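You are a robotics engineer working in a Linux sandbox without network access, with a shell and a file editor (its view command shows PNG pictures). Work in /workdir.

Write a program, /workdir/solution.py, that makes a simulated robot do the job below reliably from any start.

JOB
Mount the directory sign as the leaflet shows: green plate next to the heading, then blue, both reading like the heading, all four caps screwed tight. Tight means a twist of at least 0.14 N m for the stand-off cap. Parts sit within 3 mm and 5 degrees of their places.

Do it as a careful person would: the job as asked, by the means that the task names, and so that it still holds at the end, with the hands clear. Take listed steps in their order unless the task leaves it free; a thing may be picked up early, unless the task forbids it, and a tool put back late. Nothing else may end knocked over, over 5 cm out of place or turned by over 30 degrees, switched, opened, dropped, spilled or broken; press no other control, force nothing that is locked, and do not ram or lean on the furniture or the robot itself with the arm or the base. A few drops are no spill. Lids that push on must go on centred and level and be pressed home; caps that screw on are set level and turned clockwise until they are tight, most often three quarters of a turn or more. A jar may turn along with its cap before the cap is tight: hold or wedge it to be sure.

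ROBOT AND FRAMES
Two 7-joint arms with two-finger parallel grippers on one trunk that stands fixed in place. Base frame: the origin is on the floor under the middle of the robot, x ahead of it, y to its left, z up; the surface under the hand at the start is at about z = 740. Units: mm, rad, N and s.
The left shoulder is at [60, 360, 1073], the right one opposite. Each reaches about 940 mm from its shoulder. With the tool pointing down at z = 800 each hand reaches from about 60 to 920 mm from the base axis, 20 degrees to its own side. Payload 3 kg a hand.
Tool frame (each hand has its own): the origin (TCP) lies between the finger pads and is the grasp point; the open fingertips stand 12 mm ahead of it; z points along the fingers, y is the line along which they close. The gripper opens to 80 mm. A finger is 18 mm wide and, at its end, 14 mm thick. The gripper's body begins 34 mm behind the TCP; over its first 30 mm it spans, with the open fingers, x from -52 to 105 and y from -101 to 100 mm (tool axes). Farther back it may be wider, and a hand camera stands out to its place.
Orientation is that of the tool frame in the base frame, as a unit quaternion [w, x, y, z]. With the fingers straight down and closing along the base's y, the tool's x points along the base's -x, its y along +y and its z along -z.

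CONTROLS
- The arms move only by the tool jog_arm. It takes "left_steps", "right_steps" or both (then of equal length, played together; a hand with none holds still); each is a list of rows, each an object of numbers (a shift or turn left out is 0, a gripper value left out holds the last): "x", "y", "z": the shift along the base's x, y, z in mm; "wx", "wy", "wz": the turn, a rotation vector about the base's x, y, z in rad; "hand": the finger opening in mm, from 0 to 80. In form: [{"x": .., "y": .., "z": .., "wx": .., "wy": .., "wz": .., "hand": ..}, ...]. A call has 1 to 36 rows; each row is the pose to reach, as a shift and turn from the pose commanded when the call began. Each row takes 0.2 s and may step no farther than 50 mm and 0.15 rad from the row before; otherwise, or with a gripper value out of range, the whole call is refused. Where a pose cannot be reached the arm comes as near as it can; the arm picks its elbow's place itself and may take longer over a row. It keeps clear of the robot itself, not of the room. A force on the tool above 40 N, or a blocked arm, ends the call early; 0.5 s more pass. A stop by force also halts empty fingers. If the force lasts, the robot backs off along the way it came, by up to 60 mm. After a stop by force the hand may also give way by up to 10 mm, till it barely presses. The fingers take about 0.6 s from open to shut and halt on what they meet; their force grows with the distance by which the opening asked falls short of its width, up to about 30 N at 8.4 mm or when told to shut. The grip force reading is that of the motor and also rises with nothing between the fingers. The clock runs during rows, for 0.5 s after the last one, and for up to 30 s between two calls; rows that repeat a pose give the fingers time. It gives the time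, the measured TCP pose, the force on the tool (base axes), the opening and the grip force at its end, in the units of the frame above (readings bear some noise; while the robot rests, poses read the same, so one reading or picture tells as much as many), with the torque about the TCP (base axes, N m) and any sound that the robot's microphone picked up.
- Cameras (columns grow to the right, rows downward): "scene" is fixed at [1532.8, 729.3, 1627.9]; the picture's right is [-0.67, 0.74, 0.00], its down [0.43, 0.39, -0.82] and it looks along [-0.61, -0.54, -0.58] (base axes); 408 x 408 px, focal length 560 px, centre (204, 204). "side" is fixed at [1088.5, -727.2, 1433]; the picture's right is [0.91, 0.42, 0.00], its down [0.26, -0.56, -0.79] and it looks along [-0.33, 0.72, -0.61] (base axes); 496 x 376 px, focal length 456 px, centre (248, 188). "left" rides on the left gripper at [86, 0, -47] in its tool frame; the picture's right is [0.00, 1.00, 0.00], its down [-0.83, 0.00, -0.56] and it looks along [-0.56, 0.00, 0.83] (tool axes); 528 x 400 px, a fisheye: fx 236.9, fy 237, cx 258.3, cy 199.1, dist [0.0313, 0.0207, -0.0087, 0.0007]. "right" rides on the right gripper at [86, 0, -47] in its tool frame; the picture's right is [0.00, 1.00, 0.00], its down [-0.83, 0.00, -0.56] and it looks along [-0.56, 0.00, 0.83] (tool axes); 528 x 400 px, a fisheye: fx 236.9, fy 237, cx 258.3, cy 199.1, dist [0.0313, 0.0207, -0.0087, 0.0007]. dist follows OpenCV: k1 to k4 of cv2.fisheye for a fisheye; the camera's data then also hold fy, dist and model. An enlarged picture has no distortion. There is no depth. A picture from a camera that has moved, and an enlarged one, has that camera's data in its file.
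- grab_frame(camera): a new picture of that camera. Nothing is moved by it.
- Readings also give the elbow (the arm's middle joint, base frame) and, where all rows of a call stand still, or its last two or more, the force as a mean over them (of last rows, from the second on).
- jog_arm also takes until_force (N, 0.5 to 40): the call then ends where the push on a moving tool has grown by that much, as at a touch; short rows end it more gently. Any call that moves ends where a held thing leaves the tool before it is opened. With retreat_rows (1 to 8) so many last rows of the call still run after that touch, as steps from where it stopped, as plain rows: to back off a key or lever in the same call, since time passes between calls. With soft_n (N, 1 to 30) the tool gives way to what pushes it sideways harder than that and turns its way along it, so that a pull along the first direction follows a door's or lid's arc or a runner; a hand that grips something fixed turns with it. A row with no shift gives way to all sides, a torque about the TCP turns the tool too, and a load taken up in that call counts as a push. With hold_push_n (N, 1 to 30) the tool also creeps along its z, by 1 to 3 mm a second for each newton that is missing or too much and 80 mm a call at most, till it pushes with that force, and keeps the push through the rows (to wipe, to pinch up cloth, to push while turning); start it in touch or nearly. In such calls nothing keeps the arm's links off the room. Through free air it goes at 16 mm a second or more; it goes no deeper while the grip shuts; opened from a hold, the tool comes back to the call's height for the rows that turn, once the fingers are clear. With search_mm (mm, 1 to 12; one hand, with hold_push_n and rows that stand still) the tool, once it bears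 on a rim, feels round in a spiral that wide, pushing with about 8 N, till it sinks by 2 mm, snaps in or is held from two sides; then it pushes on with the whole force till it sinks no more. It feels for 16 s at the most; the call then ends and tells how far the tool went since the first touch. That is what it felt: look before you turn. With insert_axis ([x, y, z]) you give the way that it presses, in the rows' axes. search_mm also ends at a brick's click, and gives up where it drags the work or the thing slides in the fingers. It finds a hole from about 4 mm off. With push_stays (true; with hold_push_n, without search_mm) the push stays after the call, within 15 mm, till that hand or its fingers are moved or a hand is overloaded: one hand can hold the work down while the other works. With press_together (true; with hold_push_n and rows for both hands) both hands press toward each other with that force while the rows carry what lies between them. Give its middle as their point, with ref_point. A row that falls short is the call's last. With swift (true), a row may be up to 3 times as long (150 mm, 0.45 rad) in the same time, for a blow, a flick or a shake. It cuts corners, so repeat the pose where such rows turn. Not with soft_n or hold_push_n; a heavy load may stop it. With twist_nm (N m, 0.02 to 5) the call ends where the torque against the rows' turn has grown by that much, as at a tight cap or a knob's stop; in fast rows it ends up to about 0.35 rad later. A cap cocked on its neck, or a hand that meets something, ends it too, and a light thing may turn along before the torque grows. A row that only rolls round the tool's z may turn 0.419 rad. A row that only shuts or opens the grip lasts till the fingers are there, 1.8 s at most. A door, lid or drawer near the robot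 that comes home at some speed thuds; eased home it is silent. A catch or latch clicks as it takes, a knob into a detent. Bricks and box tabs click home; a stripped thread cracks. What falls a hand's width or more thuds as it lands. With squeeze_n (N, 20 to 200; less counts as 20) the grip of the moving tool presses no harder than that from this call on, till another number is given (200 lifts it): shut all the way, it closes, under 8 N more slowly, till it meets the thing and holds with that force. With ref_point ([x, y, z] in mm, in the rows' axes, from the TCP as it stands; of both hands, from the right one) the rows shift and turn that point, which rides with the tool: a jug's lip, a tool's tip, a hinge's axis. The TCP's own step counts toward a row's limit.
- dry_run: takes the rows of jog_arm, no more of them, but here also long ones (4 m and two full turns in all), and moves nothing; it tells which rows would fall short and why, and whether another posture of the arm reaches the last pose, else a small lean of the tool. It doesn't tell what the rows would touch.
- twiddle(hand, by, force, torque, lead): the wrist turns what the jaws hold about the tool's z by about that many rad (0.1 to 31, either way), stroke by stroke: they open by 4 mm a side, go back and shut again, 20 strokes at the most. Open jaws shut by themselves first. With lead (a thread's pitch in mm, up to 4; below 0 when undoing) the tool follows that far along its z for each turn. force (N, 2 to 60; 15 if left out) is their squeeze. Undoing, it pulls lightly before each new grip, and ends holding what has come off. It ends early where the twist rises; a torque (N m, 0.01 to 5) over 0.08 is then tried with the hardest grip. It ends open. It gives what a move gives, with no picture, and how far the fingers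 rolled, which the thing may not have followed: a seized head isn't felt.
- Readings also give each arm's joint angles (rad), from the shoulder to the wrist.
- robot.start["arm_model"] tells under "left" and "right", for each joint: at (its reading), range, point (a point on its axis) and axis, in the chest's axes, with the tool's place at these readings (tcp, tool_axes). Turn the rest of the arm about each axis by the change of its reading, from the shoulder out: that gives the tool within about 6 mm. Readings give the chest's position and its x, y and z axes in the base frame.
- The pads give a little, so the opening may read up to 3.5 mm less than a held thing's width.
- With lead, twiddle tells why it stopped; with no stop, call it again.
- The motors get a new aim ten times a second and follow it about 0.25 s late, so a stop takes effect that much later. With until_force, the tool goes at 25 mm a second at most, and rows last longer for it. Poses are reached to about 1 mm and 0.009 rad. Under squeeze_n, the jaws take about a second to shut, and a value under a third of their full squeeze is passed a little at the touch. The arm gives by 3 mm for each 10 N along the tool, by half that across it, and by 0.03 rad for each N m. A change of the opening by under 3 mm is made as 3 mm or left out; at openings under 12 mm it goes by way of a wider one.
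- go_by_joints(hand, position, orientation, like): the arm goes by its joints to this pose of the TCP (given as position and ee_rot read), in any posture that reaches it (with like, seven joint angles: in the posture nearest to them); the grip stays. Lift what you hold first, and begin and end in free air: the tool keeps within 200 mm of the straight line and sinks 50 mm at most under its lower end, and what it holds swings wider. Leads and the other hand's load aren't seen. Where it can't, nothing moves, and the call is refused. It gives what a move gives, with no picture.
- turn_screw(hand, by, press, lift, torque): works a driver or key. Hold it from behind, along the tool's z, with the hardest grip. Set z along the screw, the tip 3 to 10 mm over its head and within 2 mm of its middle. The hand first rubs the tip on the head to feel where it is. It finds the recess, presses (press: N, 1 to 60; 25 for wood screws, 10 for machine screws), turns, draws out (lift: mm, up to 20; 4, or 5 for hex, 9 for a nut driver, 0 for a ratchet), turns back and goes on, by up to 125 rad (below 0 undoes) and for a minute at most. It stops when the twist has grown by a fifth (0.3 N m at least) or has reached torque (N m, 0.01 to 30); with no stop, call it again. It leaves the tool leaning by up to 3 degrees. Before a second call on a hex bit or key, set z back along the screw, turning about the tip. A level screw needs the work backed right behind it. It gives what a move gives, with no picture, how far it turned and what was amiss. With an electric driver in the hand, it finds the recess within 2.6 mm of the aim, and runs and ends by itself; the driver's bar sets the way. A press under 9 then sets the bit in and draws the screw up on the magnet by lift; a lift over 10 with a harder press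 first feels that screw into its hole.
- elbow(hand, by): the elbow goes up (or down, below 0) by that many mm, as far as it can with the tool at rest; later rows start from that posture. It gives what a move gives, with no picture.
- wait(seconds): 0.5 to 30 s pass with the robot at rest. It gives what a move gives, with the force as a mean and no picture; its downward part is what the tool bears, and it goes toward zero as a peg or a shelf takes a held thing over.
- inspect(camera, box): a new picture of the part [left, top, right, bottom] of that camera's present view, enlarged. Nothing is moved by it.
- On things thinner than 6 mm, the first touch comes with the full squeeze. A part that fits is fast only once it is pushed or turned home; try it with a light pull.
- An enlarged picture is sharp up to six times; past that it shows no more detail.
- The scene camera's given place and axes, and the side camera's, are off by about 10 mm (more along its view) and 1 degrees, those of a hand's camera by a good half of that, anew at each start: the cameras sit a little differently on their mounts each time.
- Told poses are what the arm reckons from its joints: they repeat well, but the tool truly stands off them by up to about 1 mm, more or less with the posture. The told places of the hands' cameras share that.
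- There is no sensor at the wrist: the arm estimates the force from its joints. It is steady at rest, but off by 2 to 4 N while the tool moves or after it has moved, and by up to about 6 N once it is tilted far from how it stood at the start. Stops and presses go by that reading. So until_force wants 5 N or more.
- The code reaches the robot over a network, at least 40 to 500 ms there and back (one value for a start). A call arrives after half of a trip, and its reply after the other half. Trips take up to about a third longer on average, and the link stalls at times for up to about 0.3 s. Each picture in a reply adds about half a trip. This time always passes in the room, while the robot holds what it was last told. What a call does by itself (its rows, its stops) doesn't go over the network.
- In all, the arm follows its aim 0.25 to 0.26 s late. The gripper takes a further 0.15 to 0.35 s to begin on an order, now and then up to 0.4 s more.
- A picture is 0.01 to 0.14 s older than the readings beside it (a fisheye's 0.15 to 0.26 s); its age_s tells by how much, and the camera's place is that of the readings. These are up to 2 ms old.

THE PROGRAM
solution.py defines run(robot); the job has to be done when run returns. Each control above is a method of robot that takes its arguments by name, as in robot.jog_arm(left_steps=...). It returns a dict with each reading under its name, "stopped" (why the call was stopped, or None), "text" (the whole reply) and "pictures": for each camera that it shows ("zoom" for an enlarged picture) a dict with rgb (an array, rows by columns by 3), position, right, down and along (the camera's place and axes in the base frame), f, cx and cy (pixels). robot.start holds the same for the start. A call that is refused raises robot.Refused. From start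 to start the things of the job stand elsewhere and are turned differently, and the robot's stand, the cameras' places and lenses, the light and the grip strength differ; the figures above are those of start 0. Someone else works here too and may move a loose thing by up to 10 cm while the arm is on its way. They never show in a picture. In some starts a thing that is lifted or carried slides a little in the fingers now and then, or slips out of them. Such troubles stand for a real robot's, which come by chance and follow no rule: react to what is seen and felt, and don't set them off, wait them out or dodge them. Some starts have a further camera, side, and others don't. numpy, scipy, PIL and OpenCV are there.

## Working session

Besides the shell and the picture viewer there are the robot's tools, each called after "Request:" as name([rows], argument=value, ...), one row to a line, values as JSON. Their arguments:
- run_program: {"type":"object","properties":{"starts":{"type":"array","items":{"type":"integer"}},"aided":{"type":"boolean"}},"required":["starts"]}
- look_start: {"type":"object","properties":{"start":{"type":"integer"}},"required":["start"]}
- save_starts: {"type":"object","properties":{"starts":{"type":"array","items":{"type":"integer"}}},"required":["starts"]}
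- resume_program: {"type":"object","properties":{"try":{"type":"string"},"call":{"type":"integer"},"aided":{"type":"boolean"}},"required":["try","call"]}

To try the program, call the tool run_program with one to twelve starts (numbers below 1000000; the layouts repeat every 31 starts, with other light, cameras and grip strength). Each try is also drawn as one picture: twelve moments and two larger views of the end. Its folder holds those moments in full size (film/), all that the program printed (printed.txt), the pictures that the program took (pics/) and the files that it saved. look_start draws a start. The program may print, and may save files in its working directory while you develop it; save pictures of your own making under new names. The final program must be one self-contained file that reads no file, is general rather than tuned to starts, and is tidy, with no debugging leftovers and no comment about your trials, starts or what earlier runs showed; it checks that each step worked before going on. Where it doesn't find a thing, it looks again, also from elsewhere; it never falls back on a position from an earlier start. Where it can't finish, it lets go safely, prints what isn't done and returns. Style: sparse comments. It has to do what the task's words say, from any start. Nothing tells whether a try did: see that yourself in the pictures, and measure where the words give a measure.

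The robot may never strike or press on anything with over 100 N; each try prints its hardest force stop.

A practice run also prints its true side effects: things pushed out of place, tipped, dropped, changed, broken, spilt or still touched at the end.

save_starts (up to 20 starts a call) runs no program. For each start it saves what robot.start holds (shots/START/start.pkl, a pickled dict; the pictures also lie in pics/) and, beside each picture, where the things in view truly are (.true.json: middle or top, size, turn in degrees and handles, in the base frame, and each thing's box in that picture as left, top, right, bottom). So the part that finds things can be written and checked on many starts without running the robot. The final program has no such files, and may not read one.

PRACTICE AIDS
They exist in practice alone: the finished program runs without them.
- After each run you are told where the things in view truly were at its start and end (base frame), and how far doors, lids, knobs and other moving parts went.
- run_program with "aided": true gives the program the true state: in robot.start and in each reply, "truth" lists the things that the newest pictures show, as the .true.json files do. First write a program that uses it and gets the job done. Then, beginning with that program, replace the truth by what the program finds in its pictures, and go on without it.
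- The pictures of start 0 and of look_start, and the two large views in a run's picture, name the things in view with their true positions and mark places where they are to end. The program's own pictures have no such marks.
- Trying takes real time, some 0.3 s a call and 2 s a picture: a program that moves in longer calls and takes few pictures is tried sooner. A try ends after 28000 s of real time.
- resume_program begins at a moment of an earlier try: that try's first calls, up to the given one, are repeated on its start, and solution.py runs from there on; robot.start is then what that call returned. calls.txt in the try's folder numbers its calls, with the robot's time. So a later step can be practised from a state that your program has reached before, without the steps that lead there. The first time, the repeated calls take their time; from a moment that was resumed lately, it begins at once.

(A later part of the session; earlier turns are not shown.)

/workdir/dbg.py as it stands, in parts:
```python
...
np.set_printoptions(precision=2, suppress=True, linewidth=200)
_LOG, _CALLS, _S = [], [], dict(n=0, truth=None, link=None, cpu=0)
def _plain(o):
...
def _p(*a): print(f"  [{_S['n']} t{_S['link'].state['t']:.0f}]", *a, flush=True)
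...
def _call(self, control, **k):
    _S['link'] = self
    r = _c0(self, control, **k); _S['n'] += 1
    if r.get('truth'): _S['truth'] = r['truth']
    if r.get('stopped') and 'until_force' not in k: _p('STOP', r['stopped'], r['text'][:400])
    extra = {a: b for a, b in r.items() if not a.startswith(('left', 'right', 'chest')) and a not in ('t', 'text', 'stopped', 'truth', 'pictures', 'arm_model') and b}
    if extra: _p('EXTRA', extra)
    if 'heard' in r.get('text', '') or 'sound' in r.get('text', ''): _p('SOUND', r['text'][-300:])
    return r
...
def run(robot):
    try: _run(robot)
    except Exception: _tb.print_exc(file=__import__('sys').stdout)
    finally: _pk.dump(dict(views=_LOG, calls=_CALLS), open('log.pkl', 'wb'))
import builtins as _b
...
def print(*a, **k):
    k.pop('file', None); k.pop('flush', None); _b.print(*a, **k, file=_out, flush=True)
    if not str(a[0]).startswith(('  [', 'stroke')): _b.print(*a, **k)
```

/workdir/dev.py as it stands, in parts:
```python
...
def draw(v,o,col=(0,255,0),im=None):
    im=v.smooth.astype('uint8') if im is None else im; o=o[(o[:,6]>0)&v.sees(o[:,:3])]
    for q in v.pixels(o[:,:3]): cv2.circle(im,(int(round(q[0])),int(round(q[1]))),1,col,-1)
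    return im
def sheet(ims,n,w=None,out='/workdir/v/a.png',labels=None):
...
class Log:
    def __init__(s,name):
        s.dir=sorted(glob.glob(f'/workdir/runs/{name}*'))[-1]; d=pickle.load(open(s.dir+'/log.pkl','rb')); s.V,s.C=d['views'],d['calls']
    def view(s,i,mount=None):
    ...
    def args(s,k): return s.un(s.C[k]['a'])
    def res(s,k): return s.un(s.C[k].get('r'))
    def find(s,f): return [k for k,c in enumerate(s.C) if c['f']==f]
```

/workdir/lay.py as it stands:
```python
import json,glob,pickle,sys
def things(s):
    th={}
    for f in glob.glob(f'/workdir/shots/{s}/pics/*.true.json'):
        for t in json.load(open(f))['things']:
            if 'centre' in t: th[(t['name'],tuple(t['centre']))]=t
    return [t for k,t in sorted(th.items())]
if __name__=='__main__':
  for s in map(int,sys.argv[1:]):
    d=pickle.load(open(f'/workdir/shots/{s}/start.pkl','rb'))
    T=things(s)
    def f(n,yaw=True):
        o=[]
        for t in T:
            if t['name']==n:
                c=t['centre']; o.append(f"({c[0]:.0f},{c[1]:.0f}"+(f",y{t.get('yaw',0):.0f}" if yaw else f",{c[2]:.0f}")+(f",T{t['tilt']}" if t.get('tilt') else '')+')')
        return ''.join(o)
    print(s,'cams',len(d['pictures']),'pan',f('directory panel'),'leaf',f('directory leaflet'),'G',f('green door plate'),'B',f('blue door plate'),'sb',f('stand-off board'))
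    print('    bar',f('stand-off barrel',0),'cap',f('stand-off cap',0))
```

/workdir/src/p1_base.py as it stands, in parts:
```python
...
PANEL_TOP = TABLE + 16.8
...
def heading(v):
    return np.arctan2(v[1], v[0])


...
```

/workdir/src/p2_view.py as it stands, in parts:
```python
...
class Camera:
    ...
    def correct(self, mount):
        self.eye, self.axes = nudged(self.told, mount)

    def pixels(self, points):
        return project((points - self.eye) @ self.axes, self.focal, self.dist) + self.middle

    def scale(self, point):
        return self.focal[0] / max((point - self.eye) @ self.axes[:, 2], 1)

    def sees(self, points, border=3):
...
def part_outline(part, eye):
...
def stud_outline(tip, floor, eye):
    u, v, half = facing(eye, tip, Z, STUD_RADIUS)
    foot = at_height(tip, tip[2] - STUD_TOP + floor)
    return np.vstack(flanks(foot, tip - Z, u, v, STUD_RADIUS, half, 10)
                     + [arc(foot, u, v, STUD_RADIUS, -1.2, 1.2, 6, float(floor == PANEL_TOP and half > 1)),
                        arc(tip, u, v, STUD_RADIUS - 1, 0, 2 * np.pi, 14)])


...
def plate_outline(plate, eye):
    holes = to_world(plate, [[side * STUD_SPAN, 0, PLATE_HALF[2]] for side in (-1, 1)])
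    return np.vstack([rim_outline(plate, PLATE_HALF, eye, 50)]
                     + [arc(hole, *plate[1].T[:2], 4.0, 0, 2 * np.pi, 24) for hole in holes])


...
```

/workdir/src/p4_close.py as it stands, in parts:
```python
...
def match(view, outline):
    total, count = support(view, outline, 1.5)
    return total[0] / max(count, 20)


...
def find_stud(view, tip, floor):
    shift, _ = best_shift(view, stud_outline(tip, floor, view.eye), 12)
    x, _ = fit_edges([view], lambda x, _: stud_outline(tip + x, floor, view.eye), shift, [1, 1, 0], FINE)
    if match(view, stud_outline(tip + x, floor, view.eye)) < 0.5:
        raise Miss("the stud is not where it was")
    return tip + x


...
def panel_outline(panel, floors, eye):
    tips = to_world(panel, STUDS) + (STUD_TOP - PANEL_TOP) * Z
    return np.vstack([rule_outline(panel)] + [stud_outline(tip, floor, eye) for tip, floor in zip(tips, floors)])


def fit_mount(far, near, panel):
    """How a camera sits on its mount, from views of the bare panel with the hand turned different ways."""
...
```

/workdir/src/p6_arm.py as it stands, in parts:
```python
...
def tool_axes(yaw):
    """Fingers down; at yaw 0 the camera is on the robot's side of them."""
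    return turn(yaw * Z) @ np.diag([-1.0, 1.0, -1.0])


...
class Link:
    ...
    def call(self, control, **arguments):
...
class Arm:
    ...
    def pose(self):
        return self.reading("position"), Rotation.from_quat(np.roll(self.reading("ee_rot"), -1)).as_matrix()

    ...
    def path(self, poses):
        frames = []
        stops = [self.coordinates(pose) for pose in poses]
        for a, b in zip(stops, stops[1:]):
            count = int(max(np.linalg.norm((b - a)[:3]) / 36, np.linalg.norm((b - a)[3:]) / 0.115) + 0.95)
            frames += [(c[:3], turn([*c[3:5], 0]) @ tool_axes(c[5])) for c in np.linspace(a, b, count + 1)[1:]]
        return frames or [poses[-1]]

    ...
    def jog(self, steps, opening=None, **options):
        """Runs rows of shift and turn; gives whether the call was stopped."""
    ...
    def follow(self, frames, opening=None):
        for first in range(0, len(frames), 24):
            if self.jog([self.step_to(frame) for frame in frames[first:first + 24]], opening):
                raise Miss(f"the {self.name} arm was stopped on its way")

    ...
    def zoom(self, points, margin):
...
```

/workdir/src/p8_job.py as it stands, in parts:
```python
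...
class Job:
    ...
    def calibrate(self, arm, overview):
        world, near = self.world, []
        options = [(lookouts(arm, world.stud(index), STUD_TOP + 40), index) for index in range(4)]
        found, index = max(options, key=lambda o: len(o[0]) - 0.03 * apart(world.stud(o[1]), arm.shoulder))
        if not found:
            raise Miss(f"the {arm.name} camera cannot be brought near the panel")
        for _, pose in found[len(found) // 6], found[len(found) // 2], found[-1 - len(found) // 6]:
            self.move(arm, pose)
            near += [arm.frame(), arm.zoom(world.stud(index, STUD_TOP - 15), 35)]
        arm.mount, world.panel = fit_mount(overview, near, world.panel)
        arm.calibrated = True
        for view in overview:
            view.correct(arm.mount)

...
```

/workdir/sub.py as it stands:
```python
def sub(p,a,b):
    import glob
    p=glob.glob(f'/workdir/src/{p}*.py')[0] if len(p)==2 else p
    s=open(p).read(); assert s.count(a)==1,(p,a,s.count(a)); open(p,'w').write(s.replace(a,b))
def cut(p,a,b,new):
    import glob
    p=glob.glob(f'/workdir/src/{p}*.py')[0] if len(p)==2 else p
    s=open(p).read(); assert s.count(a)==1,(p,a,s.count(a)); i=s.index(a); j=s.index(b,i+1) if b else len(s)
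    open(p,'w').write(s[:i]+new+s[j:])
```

```bash
cd /workdir && cat > ov.py <<'E'
from dev import *
import sys
def overlay(L,k,size=300,raw=False):
    a=L.args(k); r=L.res(k); f=L.C[k]['f']; v=a[0][0] if isinstance(a[0],list) else a[0]
    if f in('find_part','find_held'):
        c=r.centre if r is not None else (a[1] if f=='find_part' else a[1].centre); o=part_outline(r,v.eye) if r is not None else None; R=20
    elif f=='find_stud': c=(r if r is not None else a[1])-13*Z; o=stud_outline(r if r is not None else a[1],a[2],v.eye); R=20
    elif f=='fit_plate': r=r or a[1]; c=r[0]; o=plate_outline(r,v.eye); R=140
    return crop(v,c,R,o,size,raw)
def crop(v,c,R,o,size=300,raw=False):
    q=v.pixels(c); k=size/(2*R*v.scale(c)); M=np.array([[k,0,size/2-k*q[0]],[0,k,size/2-k*q[1]]])
    im=cv2.warpAffine(v.smooth,M,(size,size),flags=cv2.INTER_CUBIC).clip(0,255).astype('uint8')
    if o is not None and not raw:
        o=o[(o[:,6]>0)&v.sees(o[:,:3])]
        for p in v.pixels(o[:,:3])@M[:,:2].T+M[:,2]: cv2.circle(im,(int(p[0]*16),int(p[1]*16)),18,(0,255,0),-1,cv2.LINE_AA,4)
    return im
if __name__=='__main__':
    L=Log(sys.argv[1]); ks=[int(k) for k in sys.argv[2:]]
    n=min(len(ks),4); sheet([overlay(L,k,390) for k in ks],n,labels=ks)
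E
python3 ov.py 013_start3 23 24 25 26 27 28 29 30 31 32 33 34
```

```text
(no output)
```

View /workdir/v/a.png

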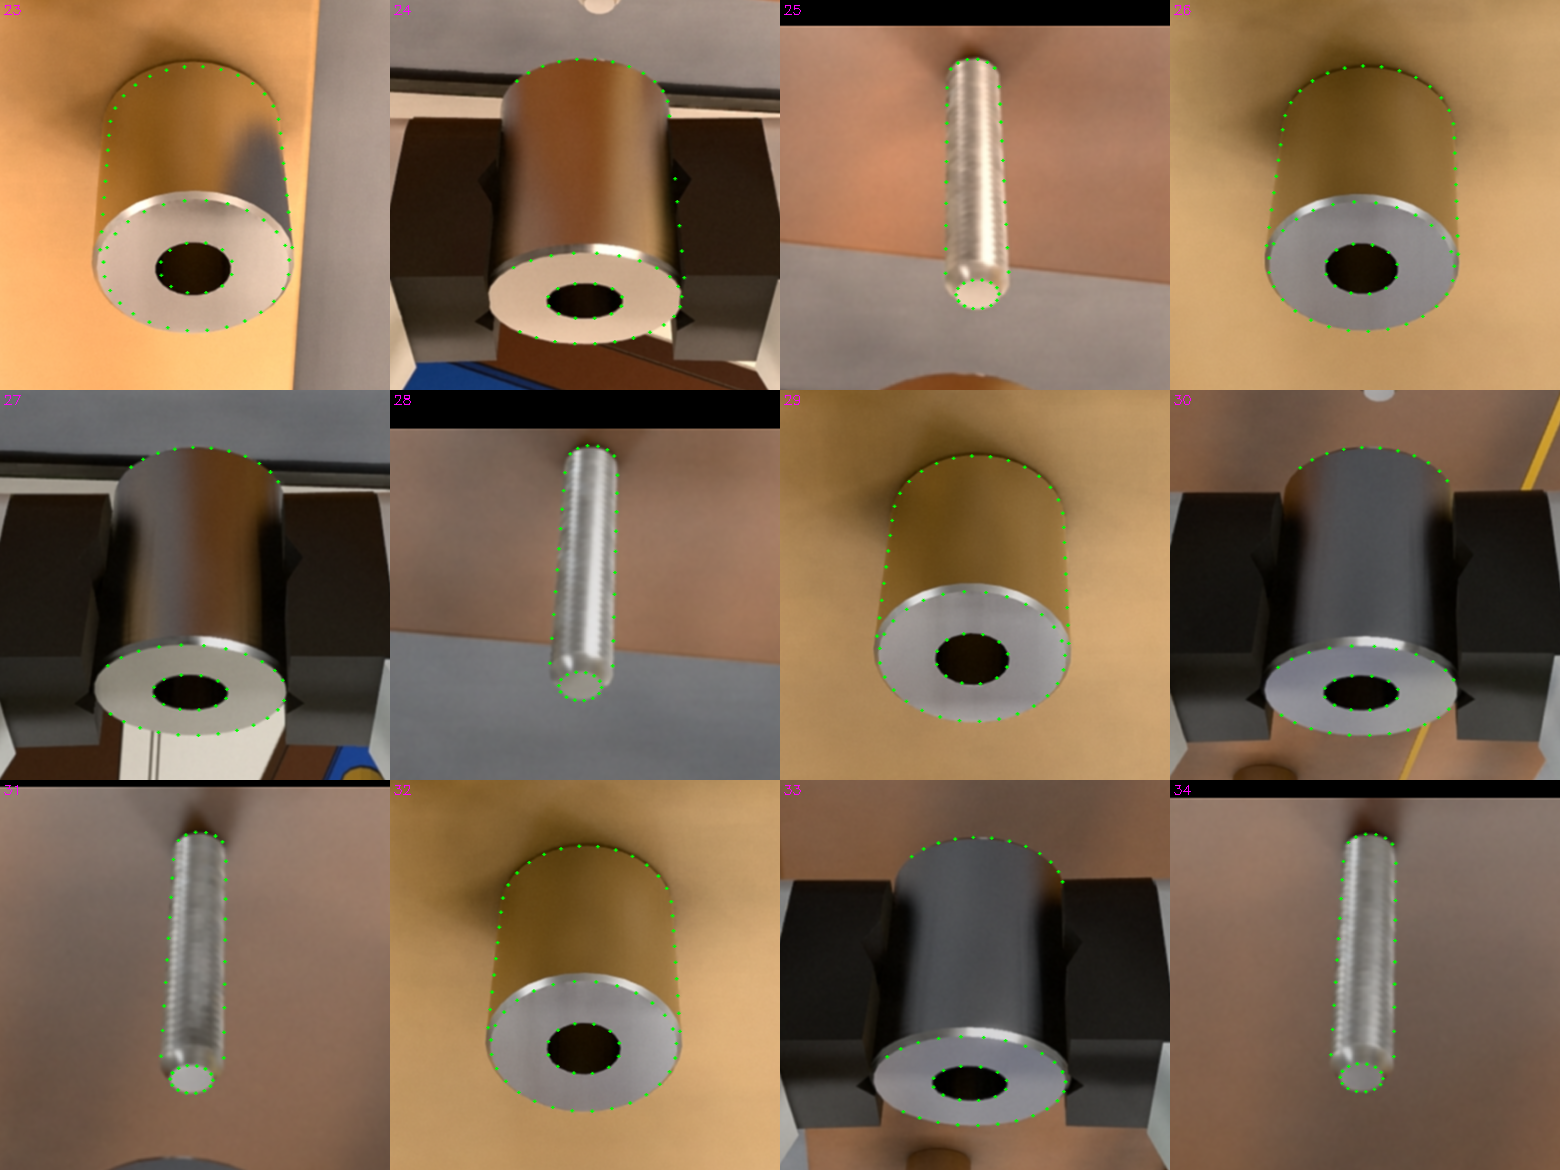

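```bash
cd /workdir && cat > t10.py <<'E'
from ov import *
L=Log(sys.argv[1]); k=L.find('fit_mount')[int(sys.argv[2])]
far,near,panel=L.args(k); m,P=fit_mount(far,near,panel); print(m*[1,1,1,57.3,57.3,57.3],P[0])
ims=[]
for v in near:
    v.correct(m); o=panel_outline(P,[PANEL_TOP]*4,v.eye); ims.append(draw(v,o)); print(v.tool[0],np.degrees(heading(-v.tool[1][:,0])),v.size,match(v,o))
sheet(ims[::2]+ims[1::2],3,530)
print({k:v for k,v in L.V[7]['pic'].items() if k!='rgb'})
E
python3 t10.py 013_start3 1; sed -n 26,40p runs/013_start3/calls.txt | cut -c1-200
```

```text
[ 1.09 -2.18  7.27 -0.   -0.24  0.52] [619.95  90.46 756.8 ]
[511.9 116.1 831. ] -167.59824498369903 [528 400] 0.7101304452577694
[511.9 116.1 831. ] -167.59824498369903 [528 528] 0.7695734087254078
[512.5 116.3 829.6] -73.4195384423066 [528 400] 0.734170938673497
[512.5 116.3 829.6] -73.4195384423066 [528 528] 0.9500298341497962
[512.4 116.1 830.3] 21.316829701286416 [528 400] 0.6589454726330878
[512.4 116.1 830.3] 21.316829701286416 [528 528] 0.8769698844746461
{'position': array([424.8,  49.7, 876.9]), 'right': array([ 0.14,  0.99, -0.  ]), 'down': array([ 0.82, -0.11,  0.56]), 'along': array([ 0.56, -0.08, -0.83]), 'f': 974.4, 'cx': 258.5, 'cy': 157.1, 'age_s': 0.21}
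26 46.3 s jog_arm
27 47.8 s jog_arm
28 53.2 s jog_arm
29 54.2 s jog_arm
30 54.4 s grab_frame
31 54.5 s inspect
32 58.1 s jog_arm
33 58.2 s grab_frame
34 58.4 s inspect
35 62.0 s jog_arm
36 63.1 s elbow
37 63.2 s grab_frame
38 63.3 s inspect
39 78.7 s jog_arm
40 80.3 s elbow
```

View /workdir/v/a.png

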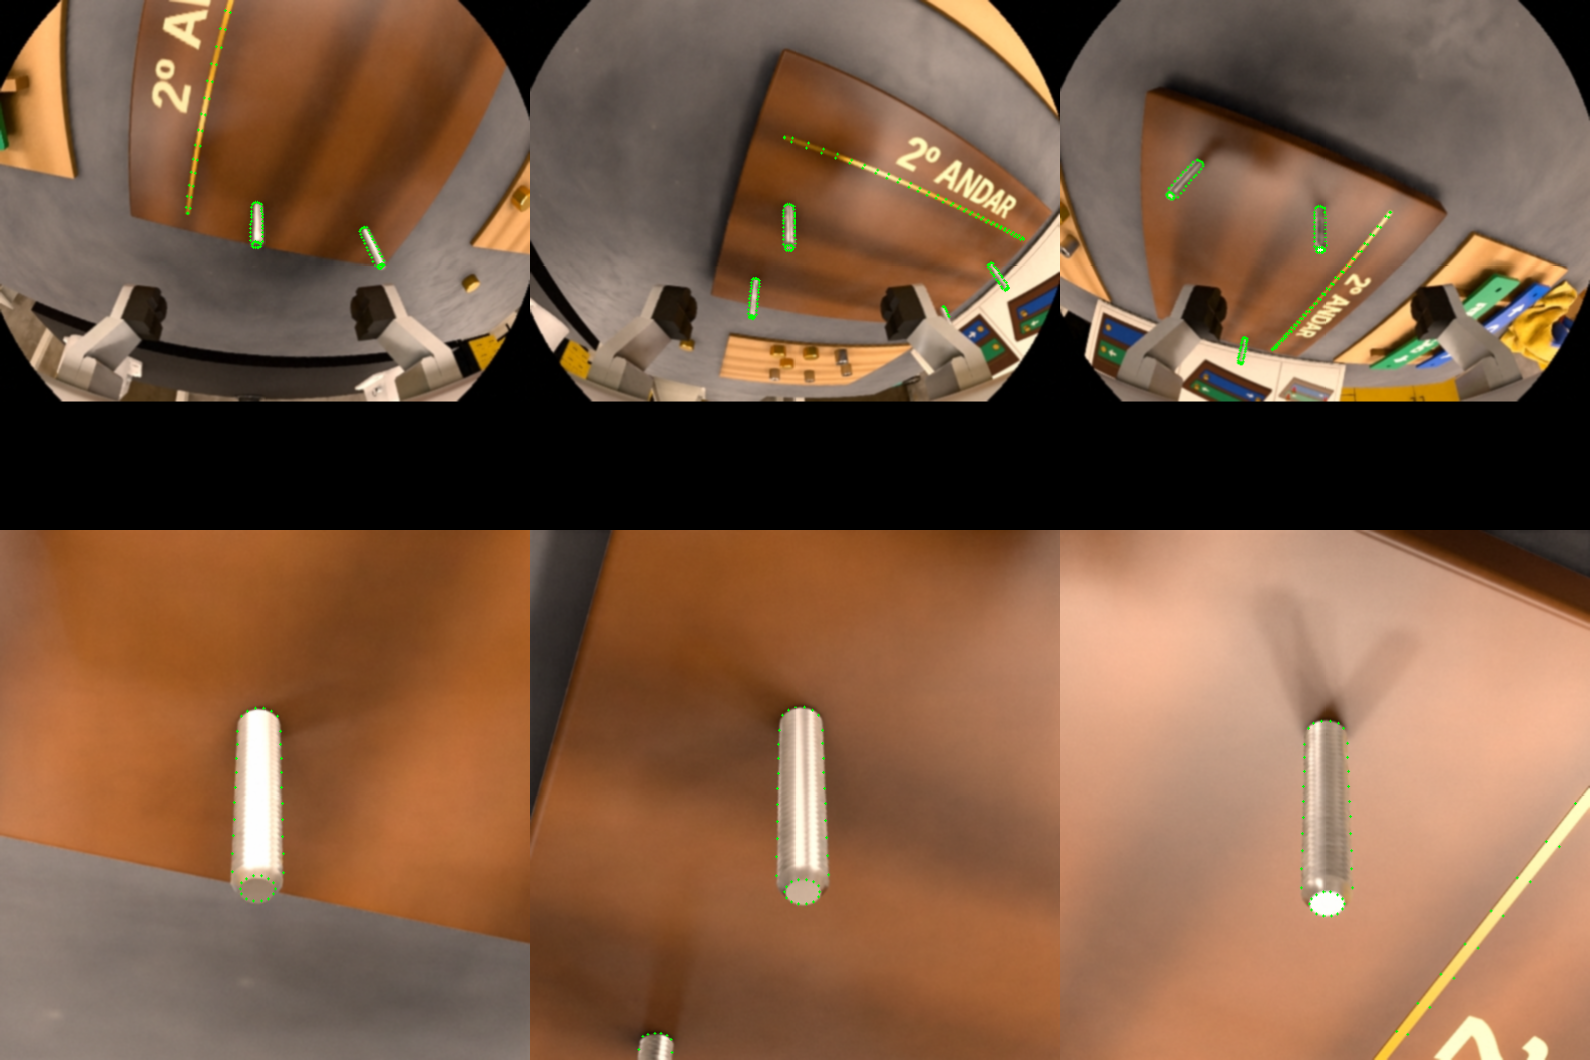

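```bash
cd /workdir && python3 - <<'E'
from sub import *
sub('dbg.py',"    if r.get('truth'): _S['truth'] = r['truth']\n","    if r.get('truth'): _S['truth'] = r['truth']\n    _RAW.append((control, k, {a: b for a, b in r.items() if a not in ('pictures', 'truth', 'arm_model')}))\n")
sub('dbg.py',"_LOG, _CALLS, _S = [], [],","_RAW = []\n_LOG, _CALLS, _S = [], [],")
sub('dbg.py',"dict(views=_LOG, calls=_CALLS)","dict(views=_LOG, calls=_CALLS, raw=_RAW)")
sub('dbg.py',"""    if r.get('stopped') and 'until_force' not in k: _p('STOP', r['stopped'], r['text'][:400])\n""","""    if r.get('stopped') and 'until_force' not in k: _p('STOP', r['stopped'][:110])\n""")
sub('dbg.py',"not a.startswith(('left', 'right', 'chest'))","not a.startswith(('left', 'right', 'chest', 'stopped'))")
sub('dev.py',"s.V,s.C=d['views'],d['calls']","s.V,s.C,s.R=d['views'],d['calls'],d.get('raw')")
E
cat > e7.py <<'E'
def _run(robot):
    job = Job(robot); a = job.arms[0]; w = job.world
    a.link.call('wait', seconds=0.5)
    P = np.array([512., 116, 790])
    a.follow(a.path([a.pose, (P + [0, 0, 150], tool_axes(0))]))
    for d in ([0, 0, 100], [100, 0, 0], [0, 100, 0]):
        for hold in (0, 2):
            a.follow(a.path([a.pose, (P + [0, 0, 40] + d, tool_axes(0))]))
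            f = a.path([a.pose, (P + [0, 0, 40], tool_axes(0))]); a.follow(f + f[-1:] * hold)
            p0 = a.pose[0]; v = a.zoom(P - 10 * Z, 25); p1 = a.pose[0]; a.link.call('wait', seconds=1); v2 = a.zoom(P - 10 * Z, 25)
            print('lag', d, hold, p0, p1, a.pose[0], v.eye - v2.eye, find_stud(v, P - [0, 0, 1.2], PANEL_TOP) - find_stud(v2, P - [0, 0, 1.2], PANEL_TOP))
    a.follow(a.path([a.pose, (P + [100, 0, 90], tool_axes(0))]))
    rng = np.random.default_rng(0); cmd = np.zeros(3); p0 = a.pose[0]
    for step in [[.4, 0, 0]] * 5 + [[0, .4, 0]] * 5 + [[0, 0, -10]] + [[-.4, -.4, 0]] * 4 + [[0, 0, -10], [0, 0, -3], [0, 0, -3], [0, 0, 20], [0, 0, -10], [1, 1, -3], [-1, 0, -3], [0, -1, -3], [0, 0, -3]]:
        a.jog([np.r_[step, 0, 0, 0]]); cmd += step; print('step', step, a.pose[0] - p0 - cmd)
    for k in range(4):
        a.jog([np.r_[0, 0, 20, 0, 0, 0]]); cmd += [0, 0, 20]; print('up', a.pose[0] - p0 - cmd)
        for j in range(2):
            a.jog([np.r_[0, 0, -5, 0, 0, 0], np.r_[0, 0, -10, 0, 0, 0]], until_force=7); cmd += [0, 0, -10]; print('until', a.pose[0] - p0 - cmd)
E
./mk d e7.py
```

```text
1788 solution.py
```

Request:
run_program(starts=[3], aided=true)

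```text
start 3: the program ran to its end; ended at 61 s after 69 calls; force stops 0; side effects: none; picture: runs/014_start3/film.png
truly, at the start (base frame, mm): directory panel middle [619.0, 92.0, 764.0], turned -4.0 degrees; stand-off barrel middle [592.0, -240.0, 756.0], turned 17.0 degrees; stand-off barrel middle [663.0, -123.0, 756.0], turned -114.0 degrees; stand-off barrel middle [707.0, -192.0, 756.0], turned -54.0 degrees; stand-off barrel middle [656.0, -238.0, 756.0], turned -58.0 degrees; green door plate middle [650.0, 327.0, 760.0], turned 0.0 degrees; blue door plate middle [650.0, 423.0, 760.0], turned 0.0 degrees; stand-off cap middle [569.0, -125.0, 753.0], turned 125.0 degrees; stand-off cap middle [442.0, -177.0, 747.0], turned 101.0 degrees; stand-off cap middle [615.0, -121.0, 753.0], turned 58.0 degrees; stand-off cap middle [596.0, -178.0, 753.0], turned 137.0 degrees; plate board middle [650.0, 375.0, 749.0], turned -90.0 degrees; stand-off board middle [650.0, -235.0, 743.0], turned -90.0 degrees; directory leaflet middle [910.0, 70.0, 873.0], turned -90.0 degrees
truly, at the end (base frame, mm): directory panel middle [619.0, 92.0, 764.0], turned -4.0 degrees; stand-off barrel middle [592.0, -240.0, 756.0], turned 17.0 degrees; stand-off barrel middle [663.0, -123.0, 756.0], turned -114.0 degrees; stand-off barrel middle [707.0, -192.0, 756.0], turned -54.0 degrees; stand-off barrel middle [656.0, -238.0, 756.0], turned -58.0 degrees; green door plate middle [650.0, 327.0, 760.0], turned 0.0 degrees; blue door plate middle [650.0, 423.0, 760.0], turned 0.0 degrees; stand-off cap middle [569.0, -125.0, 753.0], turned 125.0 degrees; stand-off cap middle [442.0, -177.0, 747.0], turned 101.0 degrees; stand-off cap middle [615.0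, -121.0, 753.0], turned 58.0 degrees; stand-off cap middle [596.0, -178.0, 753.0], turned 137.0 degrees; plate board middle [650.0, 375.0, 749.0], turned -90.0 degrees; directory leaflet middle [910.0, 70.0, 873.0], turned -90.0 degrees; stand-off board middle [650.0, -235.0, 743.0], turned -90.0 degrees
lag [0, 0, 100] 0 [512.1 115.7 829.8] [512.1 115.7 829.8] [512.  115.7 829.5] [0.1 0.  0.1] [ 0.93 -0.38  0.  ]
lag [0, 0, 100] 2 [512.2 116.  829.4] [512.2 116.  829.4] [512.3 116.1 829.6] [-0.1  0.  -0.1] [0.17 0.04 0.  ]
lag [100, 0, 0] 0 [511.2 116.  830.3] [511.2 116.  830.3] [511.6 115.9 830.2] [-0.3 -0.2 -0.2] [-0.91 -0.16  0.  ]
lag [100, 0, 0] 2 [511.  116.  830.3] [511.  116.  830.3] [511.2 116.  830.3] [-0.1  0.   0. ] [ 0.37 -0.03  0.  ]
lag [0, 100, 0] 0 [512.3 115.8 830. ] [512.3 115.8 830. ] [512.1 115.8 829.9] [ 0.1 -0.3  0.1] [ 0.13 -0.52  0.  ]
lag [0, 100, 0] 2 [512.1 116.3 830.3] [512.1 116.3 830.3] [512.1 116.5 830.2] [ 0.  -0.1  0. ] [0.21 0.12 0.  ]
step [0.4, 0, 0] [ 0.4 -0.2  0. ]
step [0.4, 0, 0] [-0.  -0.2  0. ]
step [0.4, 0, 0] [-0.4 -0.2  0. ]
step [0.4, 0, 0] [0.2 0.3 0.2]
step [0.4, 0, 0] [-0.1  0.3  0.2]
step [0, 0.4, 0] [-0.1 -0.1  0.2]
step [0, 0.4, 0] [-0.1 -0.5  0.2]
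step [0, 0.4, 0] [-0.1 -0.2  0.2]
step [0, 0.4, 0] [-0.2 -0.7  0.2]
step [0, 0.4, 0] [-0.2 -1.   0.1]
step [0, 0, -10] [ 0.4 -0.7  0.1]
step [-0.4, -0.4, 0] [ 0.8 -0.3  0.3]
step [-0.4, -0.4, 0] [-0.  -0.2  0.1]
step [-0.4, -0.4, 0] [ 0.8 -0.6  0. ]
step [-0.4, -0.4, 0] [-0.1 -0.4  0. ]
step [0, 0, -10] [ 0.3 -0.5  0.3]
step [0, 0, -3] [ 0.3 -0.3 -0.5]
step [0, 0, -3] [ 0.3 -0.1 -0.4]
step [0, 0, 20] [ 0.3 -0.2  0.5]
step [0, 0, -10] [ 0.6 -0.2 -0.2]
step [1, 1, -3] [ 0.2 -0.1  0.1]
step [-1, 0, -3] [ 0.3 -0.6  0.3]
step [0, -1, -3] [ 0.3 -0.4 -0.2]
step [0, 0, -3] [ 0.3  0.  -0.1]
up [ 0.5 -0.2 -0.1]
until [ 0.4 -0.2 -0.1]
until [ 0.5 -0.1 -0.1]
up [ 0.2 -0.4  0. ]
until [ 0.2 -0.4  0.2]
until [-0.1 -0.2 -0.4]
up [-0.2 -0.2 -0.5]
until [-0.1 -0.1  0. ]
until [-0.   0.  -0.5]
up [ 0.2  0.1 -0.8]
until [ 0.2 -0.6 -0.3]
until [ 0.5 -0.4  0.4]
```

```bash
cd /workdir && grep -v "find_plate\|turn_to\|find_boards\|find_leaf\|^left\|^right\|EXTRA\|find_blobs" runs/013_start1/trace.txt | cut -c1-170 | sed -n 1,200p | grep -v fit_plate
```

```text
  [14 t22] #0 find_panel [0, 1, 2, 3, 4, 5] [632.67   1.82 756.8 ] yaw -91.79 tilt 0.0 err [ 0.67 10.82 -7.2 ] tilt 0 yaw -92.0 (2.4s)
  [25 t44] #2 fit_mount [3, 4, 5] mount [-5.67  3.08 -4.57 -0.16 -0.32 -0.12] panel [632.24  -9.11 756.8 ] -91.94 (0.7s)
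  [38 t72] #3 fit_mount [0, 1, 2] mount [-3.79 -1.51 -2.42 -0.23 -0.2  -0.19] panel [632.35  -7.52 756.8 ] -91.50 (0.7s)
  [42 t94] #15 find_part [18] cap [ 618.69 -212.42  753.  ] tilt 0.0 m 0.89 err [-0.31  0.58  0.  ] tilt 0 yaw -17.0 (0.3s)
  [43 t94] #16 find_part [19] barrel [ 624.45 -262.47  756.  ] tilt 0.0 m 0.79 err [-0.55  0.53  0.  ] tilt 0 yaw 179.0 (0.4s)
  [44 t94] #17 find_part [20] cap [ 604.12 -334.53  753.  ] tilt 0.0 m 0.81 err [-0.88  0.47  0.  ] tilt 0 yaw -90.0 (0.3s)
  [46 t98] #18 find_part [21] barrel [ 779.91 -273.39  753.19] tilt 26.3 m 0.96 err [ 5.91  1.61 -2.81] tilt 0 yaw -14.0 (0.3s)
  [48 t101] #19 find_part [22] barrel [ 680.51 -375.89  756.  ] tilt 0.0 m 0.79 err [-0.49  0.11  0.  ] tilt 0 yaw 14.0 (0.3s)
  [50 t105] #20 find_part [23] cap [ 411.36 -225.75  747.  ] tilt 0.0 m 0.92 err [-0.64  0.25  0.  ] tilt 0 yaw -158.0 (0.3s)
  [51 t105] #21 find_part [24] cap [ 354.34 -241.43  747.  ] tilt 0.0 m 0.88 err [-0.66  0.57  0.  ] tilt 0 yaw -92.0 (0.3s)
  [54 t111] #22 find_part [25] None (0.3s)
  [58 t119] #23 find_part [26] None (0.3s)
  [61 t127] #24 find_part [27] None (0.3s)
  [64 t135] #25 find_part [28] None (0.3s)
  [66 t139] #26 find_part [29] None (0.3s)
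  [67 t139] #27 find_part [30] barrel [ 807.87 -322.97  757.34] tilt 18.8 m 0.81 err [-2.13  1.03  4.34] tilt 22 yaw -140.0 (0.3s)
  [69 t143] #28 find_part [31] barrel [ 624.83 -262.55  756.  ] tilt 0.0 m 0.85 err [-0.17  0.45  0.  ] tilt 0 yaw 179.0 (0.2s)
  [71 t147] lower short 0.6 right [ 625.3 -263.   761.3] yaw -0.53 F [-0.6  0.6  1.8] op 29.7 g 0.1
  [72 t149] grip right [ 625.9 -263.   761.3] yaw -0.53 F [-2.1 -0.9  5.3] op 18.2 g 25.6
  [75 t154] #29 find_held [32] barrel [653.91 100.24 816.  ] tilt 0.6 m 0.89 err [-0.09  0.24  0.  ] tilt 1 yaw -167.0 (0.2s)
  [75 t154] #30 find_stud [32] [653.13  98.07 788.8 ] shift [-0.04 -1.9   0.  ] m 0.84 (0.0s)
  [78 t159] lower short 2.6 right [654.   97.9 772.4] yaw -0.30 F [-2.6 -1.1  5.4] op 17.7 g 26.2
  [81 t162] sees_on_stud barrel 0 True panel [631.24  -9.03 756.8 ]
  [83 t167] #31 find_part [34] barrel [ 680.72 -375.8   756.  ] tilt 0.0 m 0.87 err [-0.28  0.2   0.  ] tilt 0 yaw 14.0 (0.2s)
  [86 t172] lower short 1.0 right [ 680.2 -375.6  760.5] yaw -0.26 F [-1.2  0.6  1. ] op 28.8 g 0.0
  [87 t173] grip right [ 680.4 -375.6  760.9] yaw -0.26 F [-2.2  0.3  2.1] op 18.2 g 25.7
  [90 t178] #32 find_held [35] barrel [576.62 100.78 815.64] tilt 0.3 m 0.89 err [-0.38  0.78 -0.36] tilt 0 yaw 16.0 (0.2s)
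  [90 t178] #33 find_stud [35] [577.32 100.65 788.8 ] shift [1.24 0.2  0.  ] m 0.85 (0.0s)
  [92 t183] lower short 1.8 right [577.4 100.6 771.8] yaw -0.23 F [-0.9 -0.1  1.9] op 17.9 g 25.6
  [95 t186] sees_on_stud barrel 2 True panel [631.12  -8.5  756.8 ]
  [97 t191] #34 find_part [37] barrel [ 809.37 -324.37  753.58] tilt 21.7 m 0.84 err [-0.63 -0.37  0.58] tilt 22 yaw -140.0 (0.2s)
  [100 t196] lower short 0.9 right [ 810.3 -324.5  760.9] yaw 0.24 F [-0.7  0.5  2.5] op 29.0 g 0.0
  [101 t198] grip right [ 810.3 -324.4  760.2] yaw 0.24 F [-1.4  0.2  1.9] op 18.4 g 26.1
  [102 t199] STOP stopped in row 3 (right hand): the held thing left the tool; the commanded pose is now the measured one t: 198.9
To mount a barrel: what was held has slipped out.
  [117 t220] #35 find_panel [38, 39, 40, 41, 42, 43] [633.41  -7.15 756.8 ] yaw -91.69 tilt 0.0 err [ 1.41  1.85 -7.2 ] tilt 0 yaw -92.0 (2.3s)
  [119 t238] #47 find_part [44] None (0.3s)
  [121 t243] #48 find_part [45] barrel [991.32 176.27 750.87] tilt 85.4 m 0.58 err [337.32  78.27 -16.13] tilt 0 yaw -160.0 (0.4s)
  [124 t251] #49 find_part [46] cap [ 618.65 -212.61  753.  ] tilt 0.0 m 0.90 err [-0.35  0.39  0.  ] tilt 0 yaw -17.0 (0.3s)
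  [125 t251] #50 find_part [47] cap [ 603.99 -334.5   753.  ] tilt 0.0 m 0.81 err [-1.01  0.5   0.  ] tilt 0 yaw -90.0 (0.3s)
  [127 t254] #51 find_part [48] barrel [ 774.02 -274.91  756.  ] tilt 0.0 m 0.75 err [0.02 0.09 0.  ] tilt 0 yaw -14.0 (0.3s)
  [129 t258] #52 find_part [49] cap [ 411.52 -225.76  747.  ] tilt 0.0 m 0.93 err [-0.48  0.24  0.  ] tilt 0 yaw -158.0 (0.4s)
  [130 t258] #53 find_part [50] cap [ 354.31 -241.49  747.  ] tilt 0.0 m 0.88 err [-0.69  0.51  0.  ] tilt 0 yaw -92.0 (0.3s)
  [133 t264] sees_on_stud barrel 1 False panel [633.41  -7.15 756.8 ]
  [135 t267] #54 find_part [52] barrel [ 774.58 -275.02  756.  ] tilt 0.0 m 0.70 err [ 0.58 -0.02  0.  ] tilt 0 yaw -14.0 (0.2s)
  [140 t274] lower short 1.0 right [ 774.9 -274.8  760.4] yaw -0.26 F [-1.8  0.5  1.2] op 29.7 g 0.1
  [141 t275] grip right [ 775.  -275.1  760.8] yaw -0.26 F [-2.7  1.   1. ] op 17.9 g 25.9
  [144 t279] #55 find_held [53] barrel [ 647.42 -114.56  816.78] tilt 0.4 m 0.86 err [-0.58  0.44 -0.22] tilt 0 yaw -18.0 (0.2s)
  [144 t279] #56 find_stud [53] [ 646.68 -116.83  788.8 ] shift [-1.55 -1.2   0.  ] m 0.86 (0.0s)
  [150 t286] lower short 33.1 right [ 648.5 -117.9  802.4] yaw -0.33 F [-1.7  0.6  0.9] op 17.9 g 25.6
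  [151 t294] STOP stopped in row 3 (right hand): it sank and bears again, or is held from two sides; the commanded pose is now the measured one t: 294.5
  [151 t294] feel_in short 0.4 right [ 647.6 -119.6  771.7] yaw -0.31 F [-2.5  0.1  0.4] op 17.7 g 25.9
  [154 t297] sees_on_stud barrel 1 True panel [630.32  -9.38 756.8 ]
To mount a barrel: no barrel can be reached.
  [169 t319] #57 find_panel [55, 56, 57, 58, 59, 60] [633.18  -6.82 756.8 ] yaw -92.01 tilt 0.0 err [ 1.18  4.18 -7.2 ] tilt 0 yaw -92.0 (2.3s)
  [171 t336] #69 find_part [61] None (0.3s)
  [173 t340] #70 find_part [62] None (0.4s)
  [176 t346] #71 find_part [63] cap [ 618.72 -212.83  753.  ] tilt 0.0 m 0.89 err [-0.28  0.17  0.  ] tilt 0 yaw -17.0 (0.3s)
  [177 t346] #72 find_part [64] cap [ 604.05 -334.54  753.  ] tilt 0.0 m 0.80 err [-0.95  0.46  0.  ] tilt 0 yaw -90.0 (0.3s)
  [179 t351] #73 find_part [65] cap [ 411.35 -225.54  747.  ] tilt 0.0 m 0.92 err [-0.65  0.46  0.  ] tilt 0 yaw -158.0 (0.4s)
  [180 t351] #74 find_part [66] cap [ 354.35 -241.2   747.  ] tilt 0.0 m 0.89 err [-0.65  0.8   0.  ] tilt 0 yaw -92.0 (0.3s)
  [182 t357] #75 find_part [67] barrel [ 810.05 -322.01  754.25] tilt 19.9 m 0.77 err [-1.95 -0.01  1.25] tilt 20 yaw -130.0 (0.3s)
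  [184 t360] sees_on_stud barrel 3 False panel [633.18  -6.82 756.8 ]
  [186 t365] #76 find_part [69] barrel [ 810.83 -321.87  752.96] tilt 19.9 m 0.84 err [-1.17  0.13 -0.04] tilt 20 yaw -130.0 (0.2s)
  [188 t369] lower short 1.3 right [ 811.8 -321.1  760.1] yaw 0.24 F [-1.3  0.3  0.9] op 29.4 g 0.1
  [189 t370] grip right [ 811.7 -321.1  760.1] yaw 0.24 F [-1.2  0.5  1. ] op 17.7 g 26.1
  [192 t374] #77 find_held [70] barrel [ 769.17 -328.57  791.65] tilt 2.1 m 0.88 err [-0.83 -0.57 -0.35] tilt 2 yaw -127.0 (0.2s)
  [193 t377] lower short 2.4 right [ 768.5 -328.7  763.4] yaw 0.26 F [-0.7  1.4  2.6] op 17.7 g 26.1
  [196 t380] #78 find_part [71] barrel [ 770.2  -327.98  756.  ] tilt 0.0 m 0.86 err [0.2  0.02 0.  ] tilt 0 yaw -128.0 (0.2s)
  [198 t383] #79 find_part [72] barrel [ 770.23 -327.95  756.  ] tilt 0.0 m 0.80 err [0.23 0.05 0.  ] tilt 0 yaw -128.0 (0.2s)
  [200 t387] lower short 1.0 right [ 769.7 -327.4  762. ] yaw 0.27 F [-2.3  0.6  1.4] op 28.8 g 0.1
  [201 t388] grip right [ 769.7 -327.5  762. ] yaw 0.27 F [-2.6  0.4  1.2] op 17.7 g 26.2
  [202 t390] STOP stopped in row 3 (right hand): the held thing left the tool; the commanded pose is now the measured one t: 389.7
To mount a barrel: what was held has slipped out.
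Gave up trying to mount a barrel.
Not done: 1 barrels not mounted, 4 caps not tight, the green plate not mounted, the blue plate not mounted.
```

```bash
cd /workdir && python3 ov.py 013_start1 18 27 34 48 51 54 67 75 76 16 17 20 2>&1 | tail -1;  python3 ov.py 013_start1 18 27 34 48 51 54 75 76 16 17 20 22
```

```text
UnboundLocalError: cannot access local variable 'c' where it is not associated with a value
```

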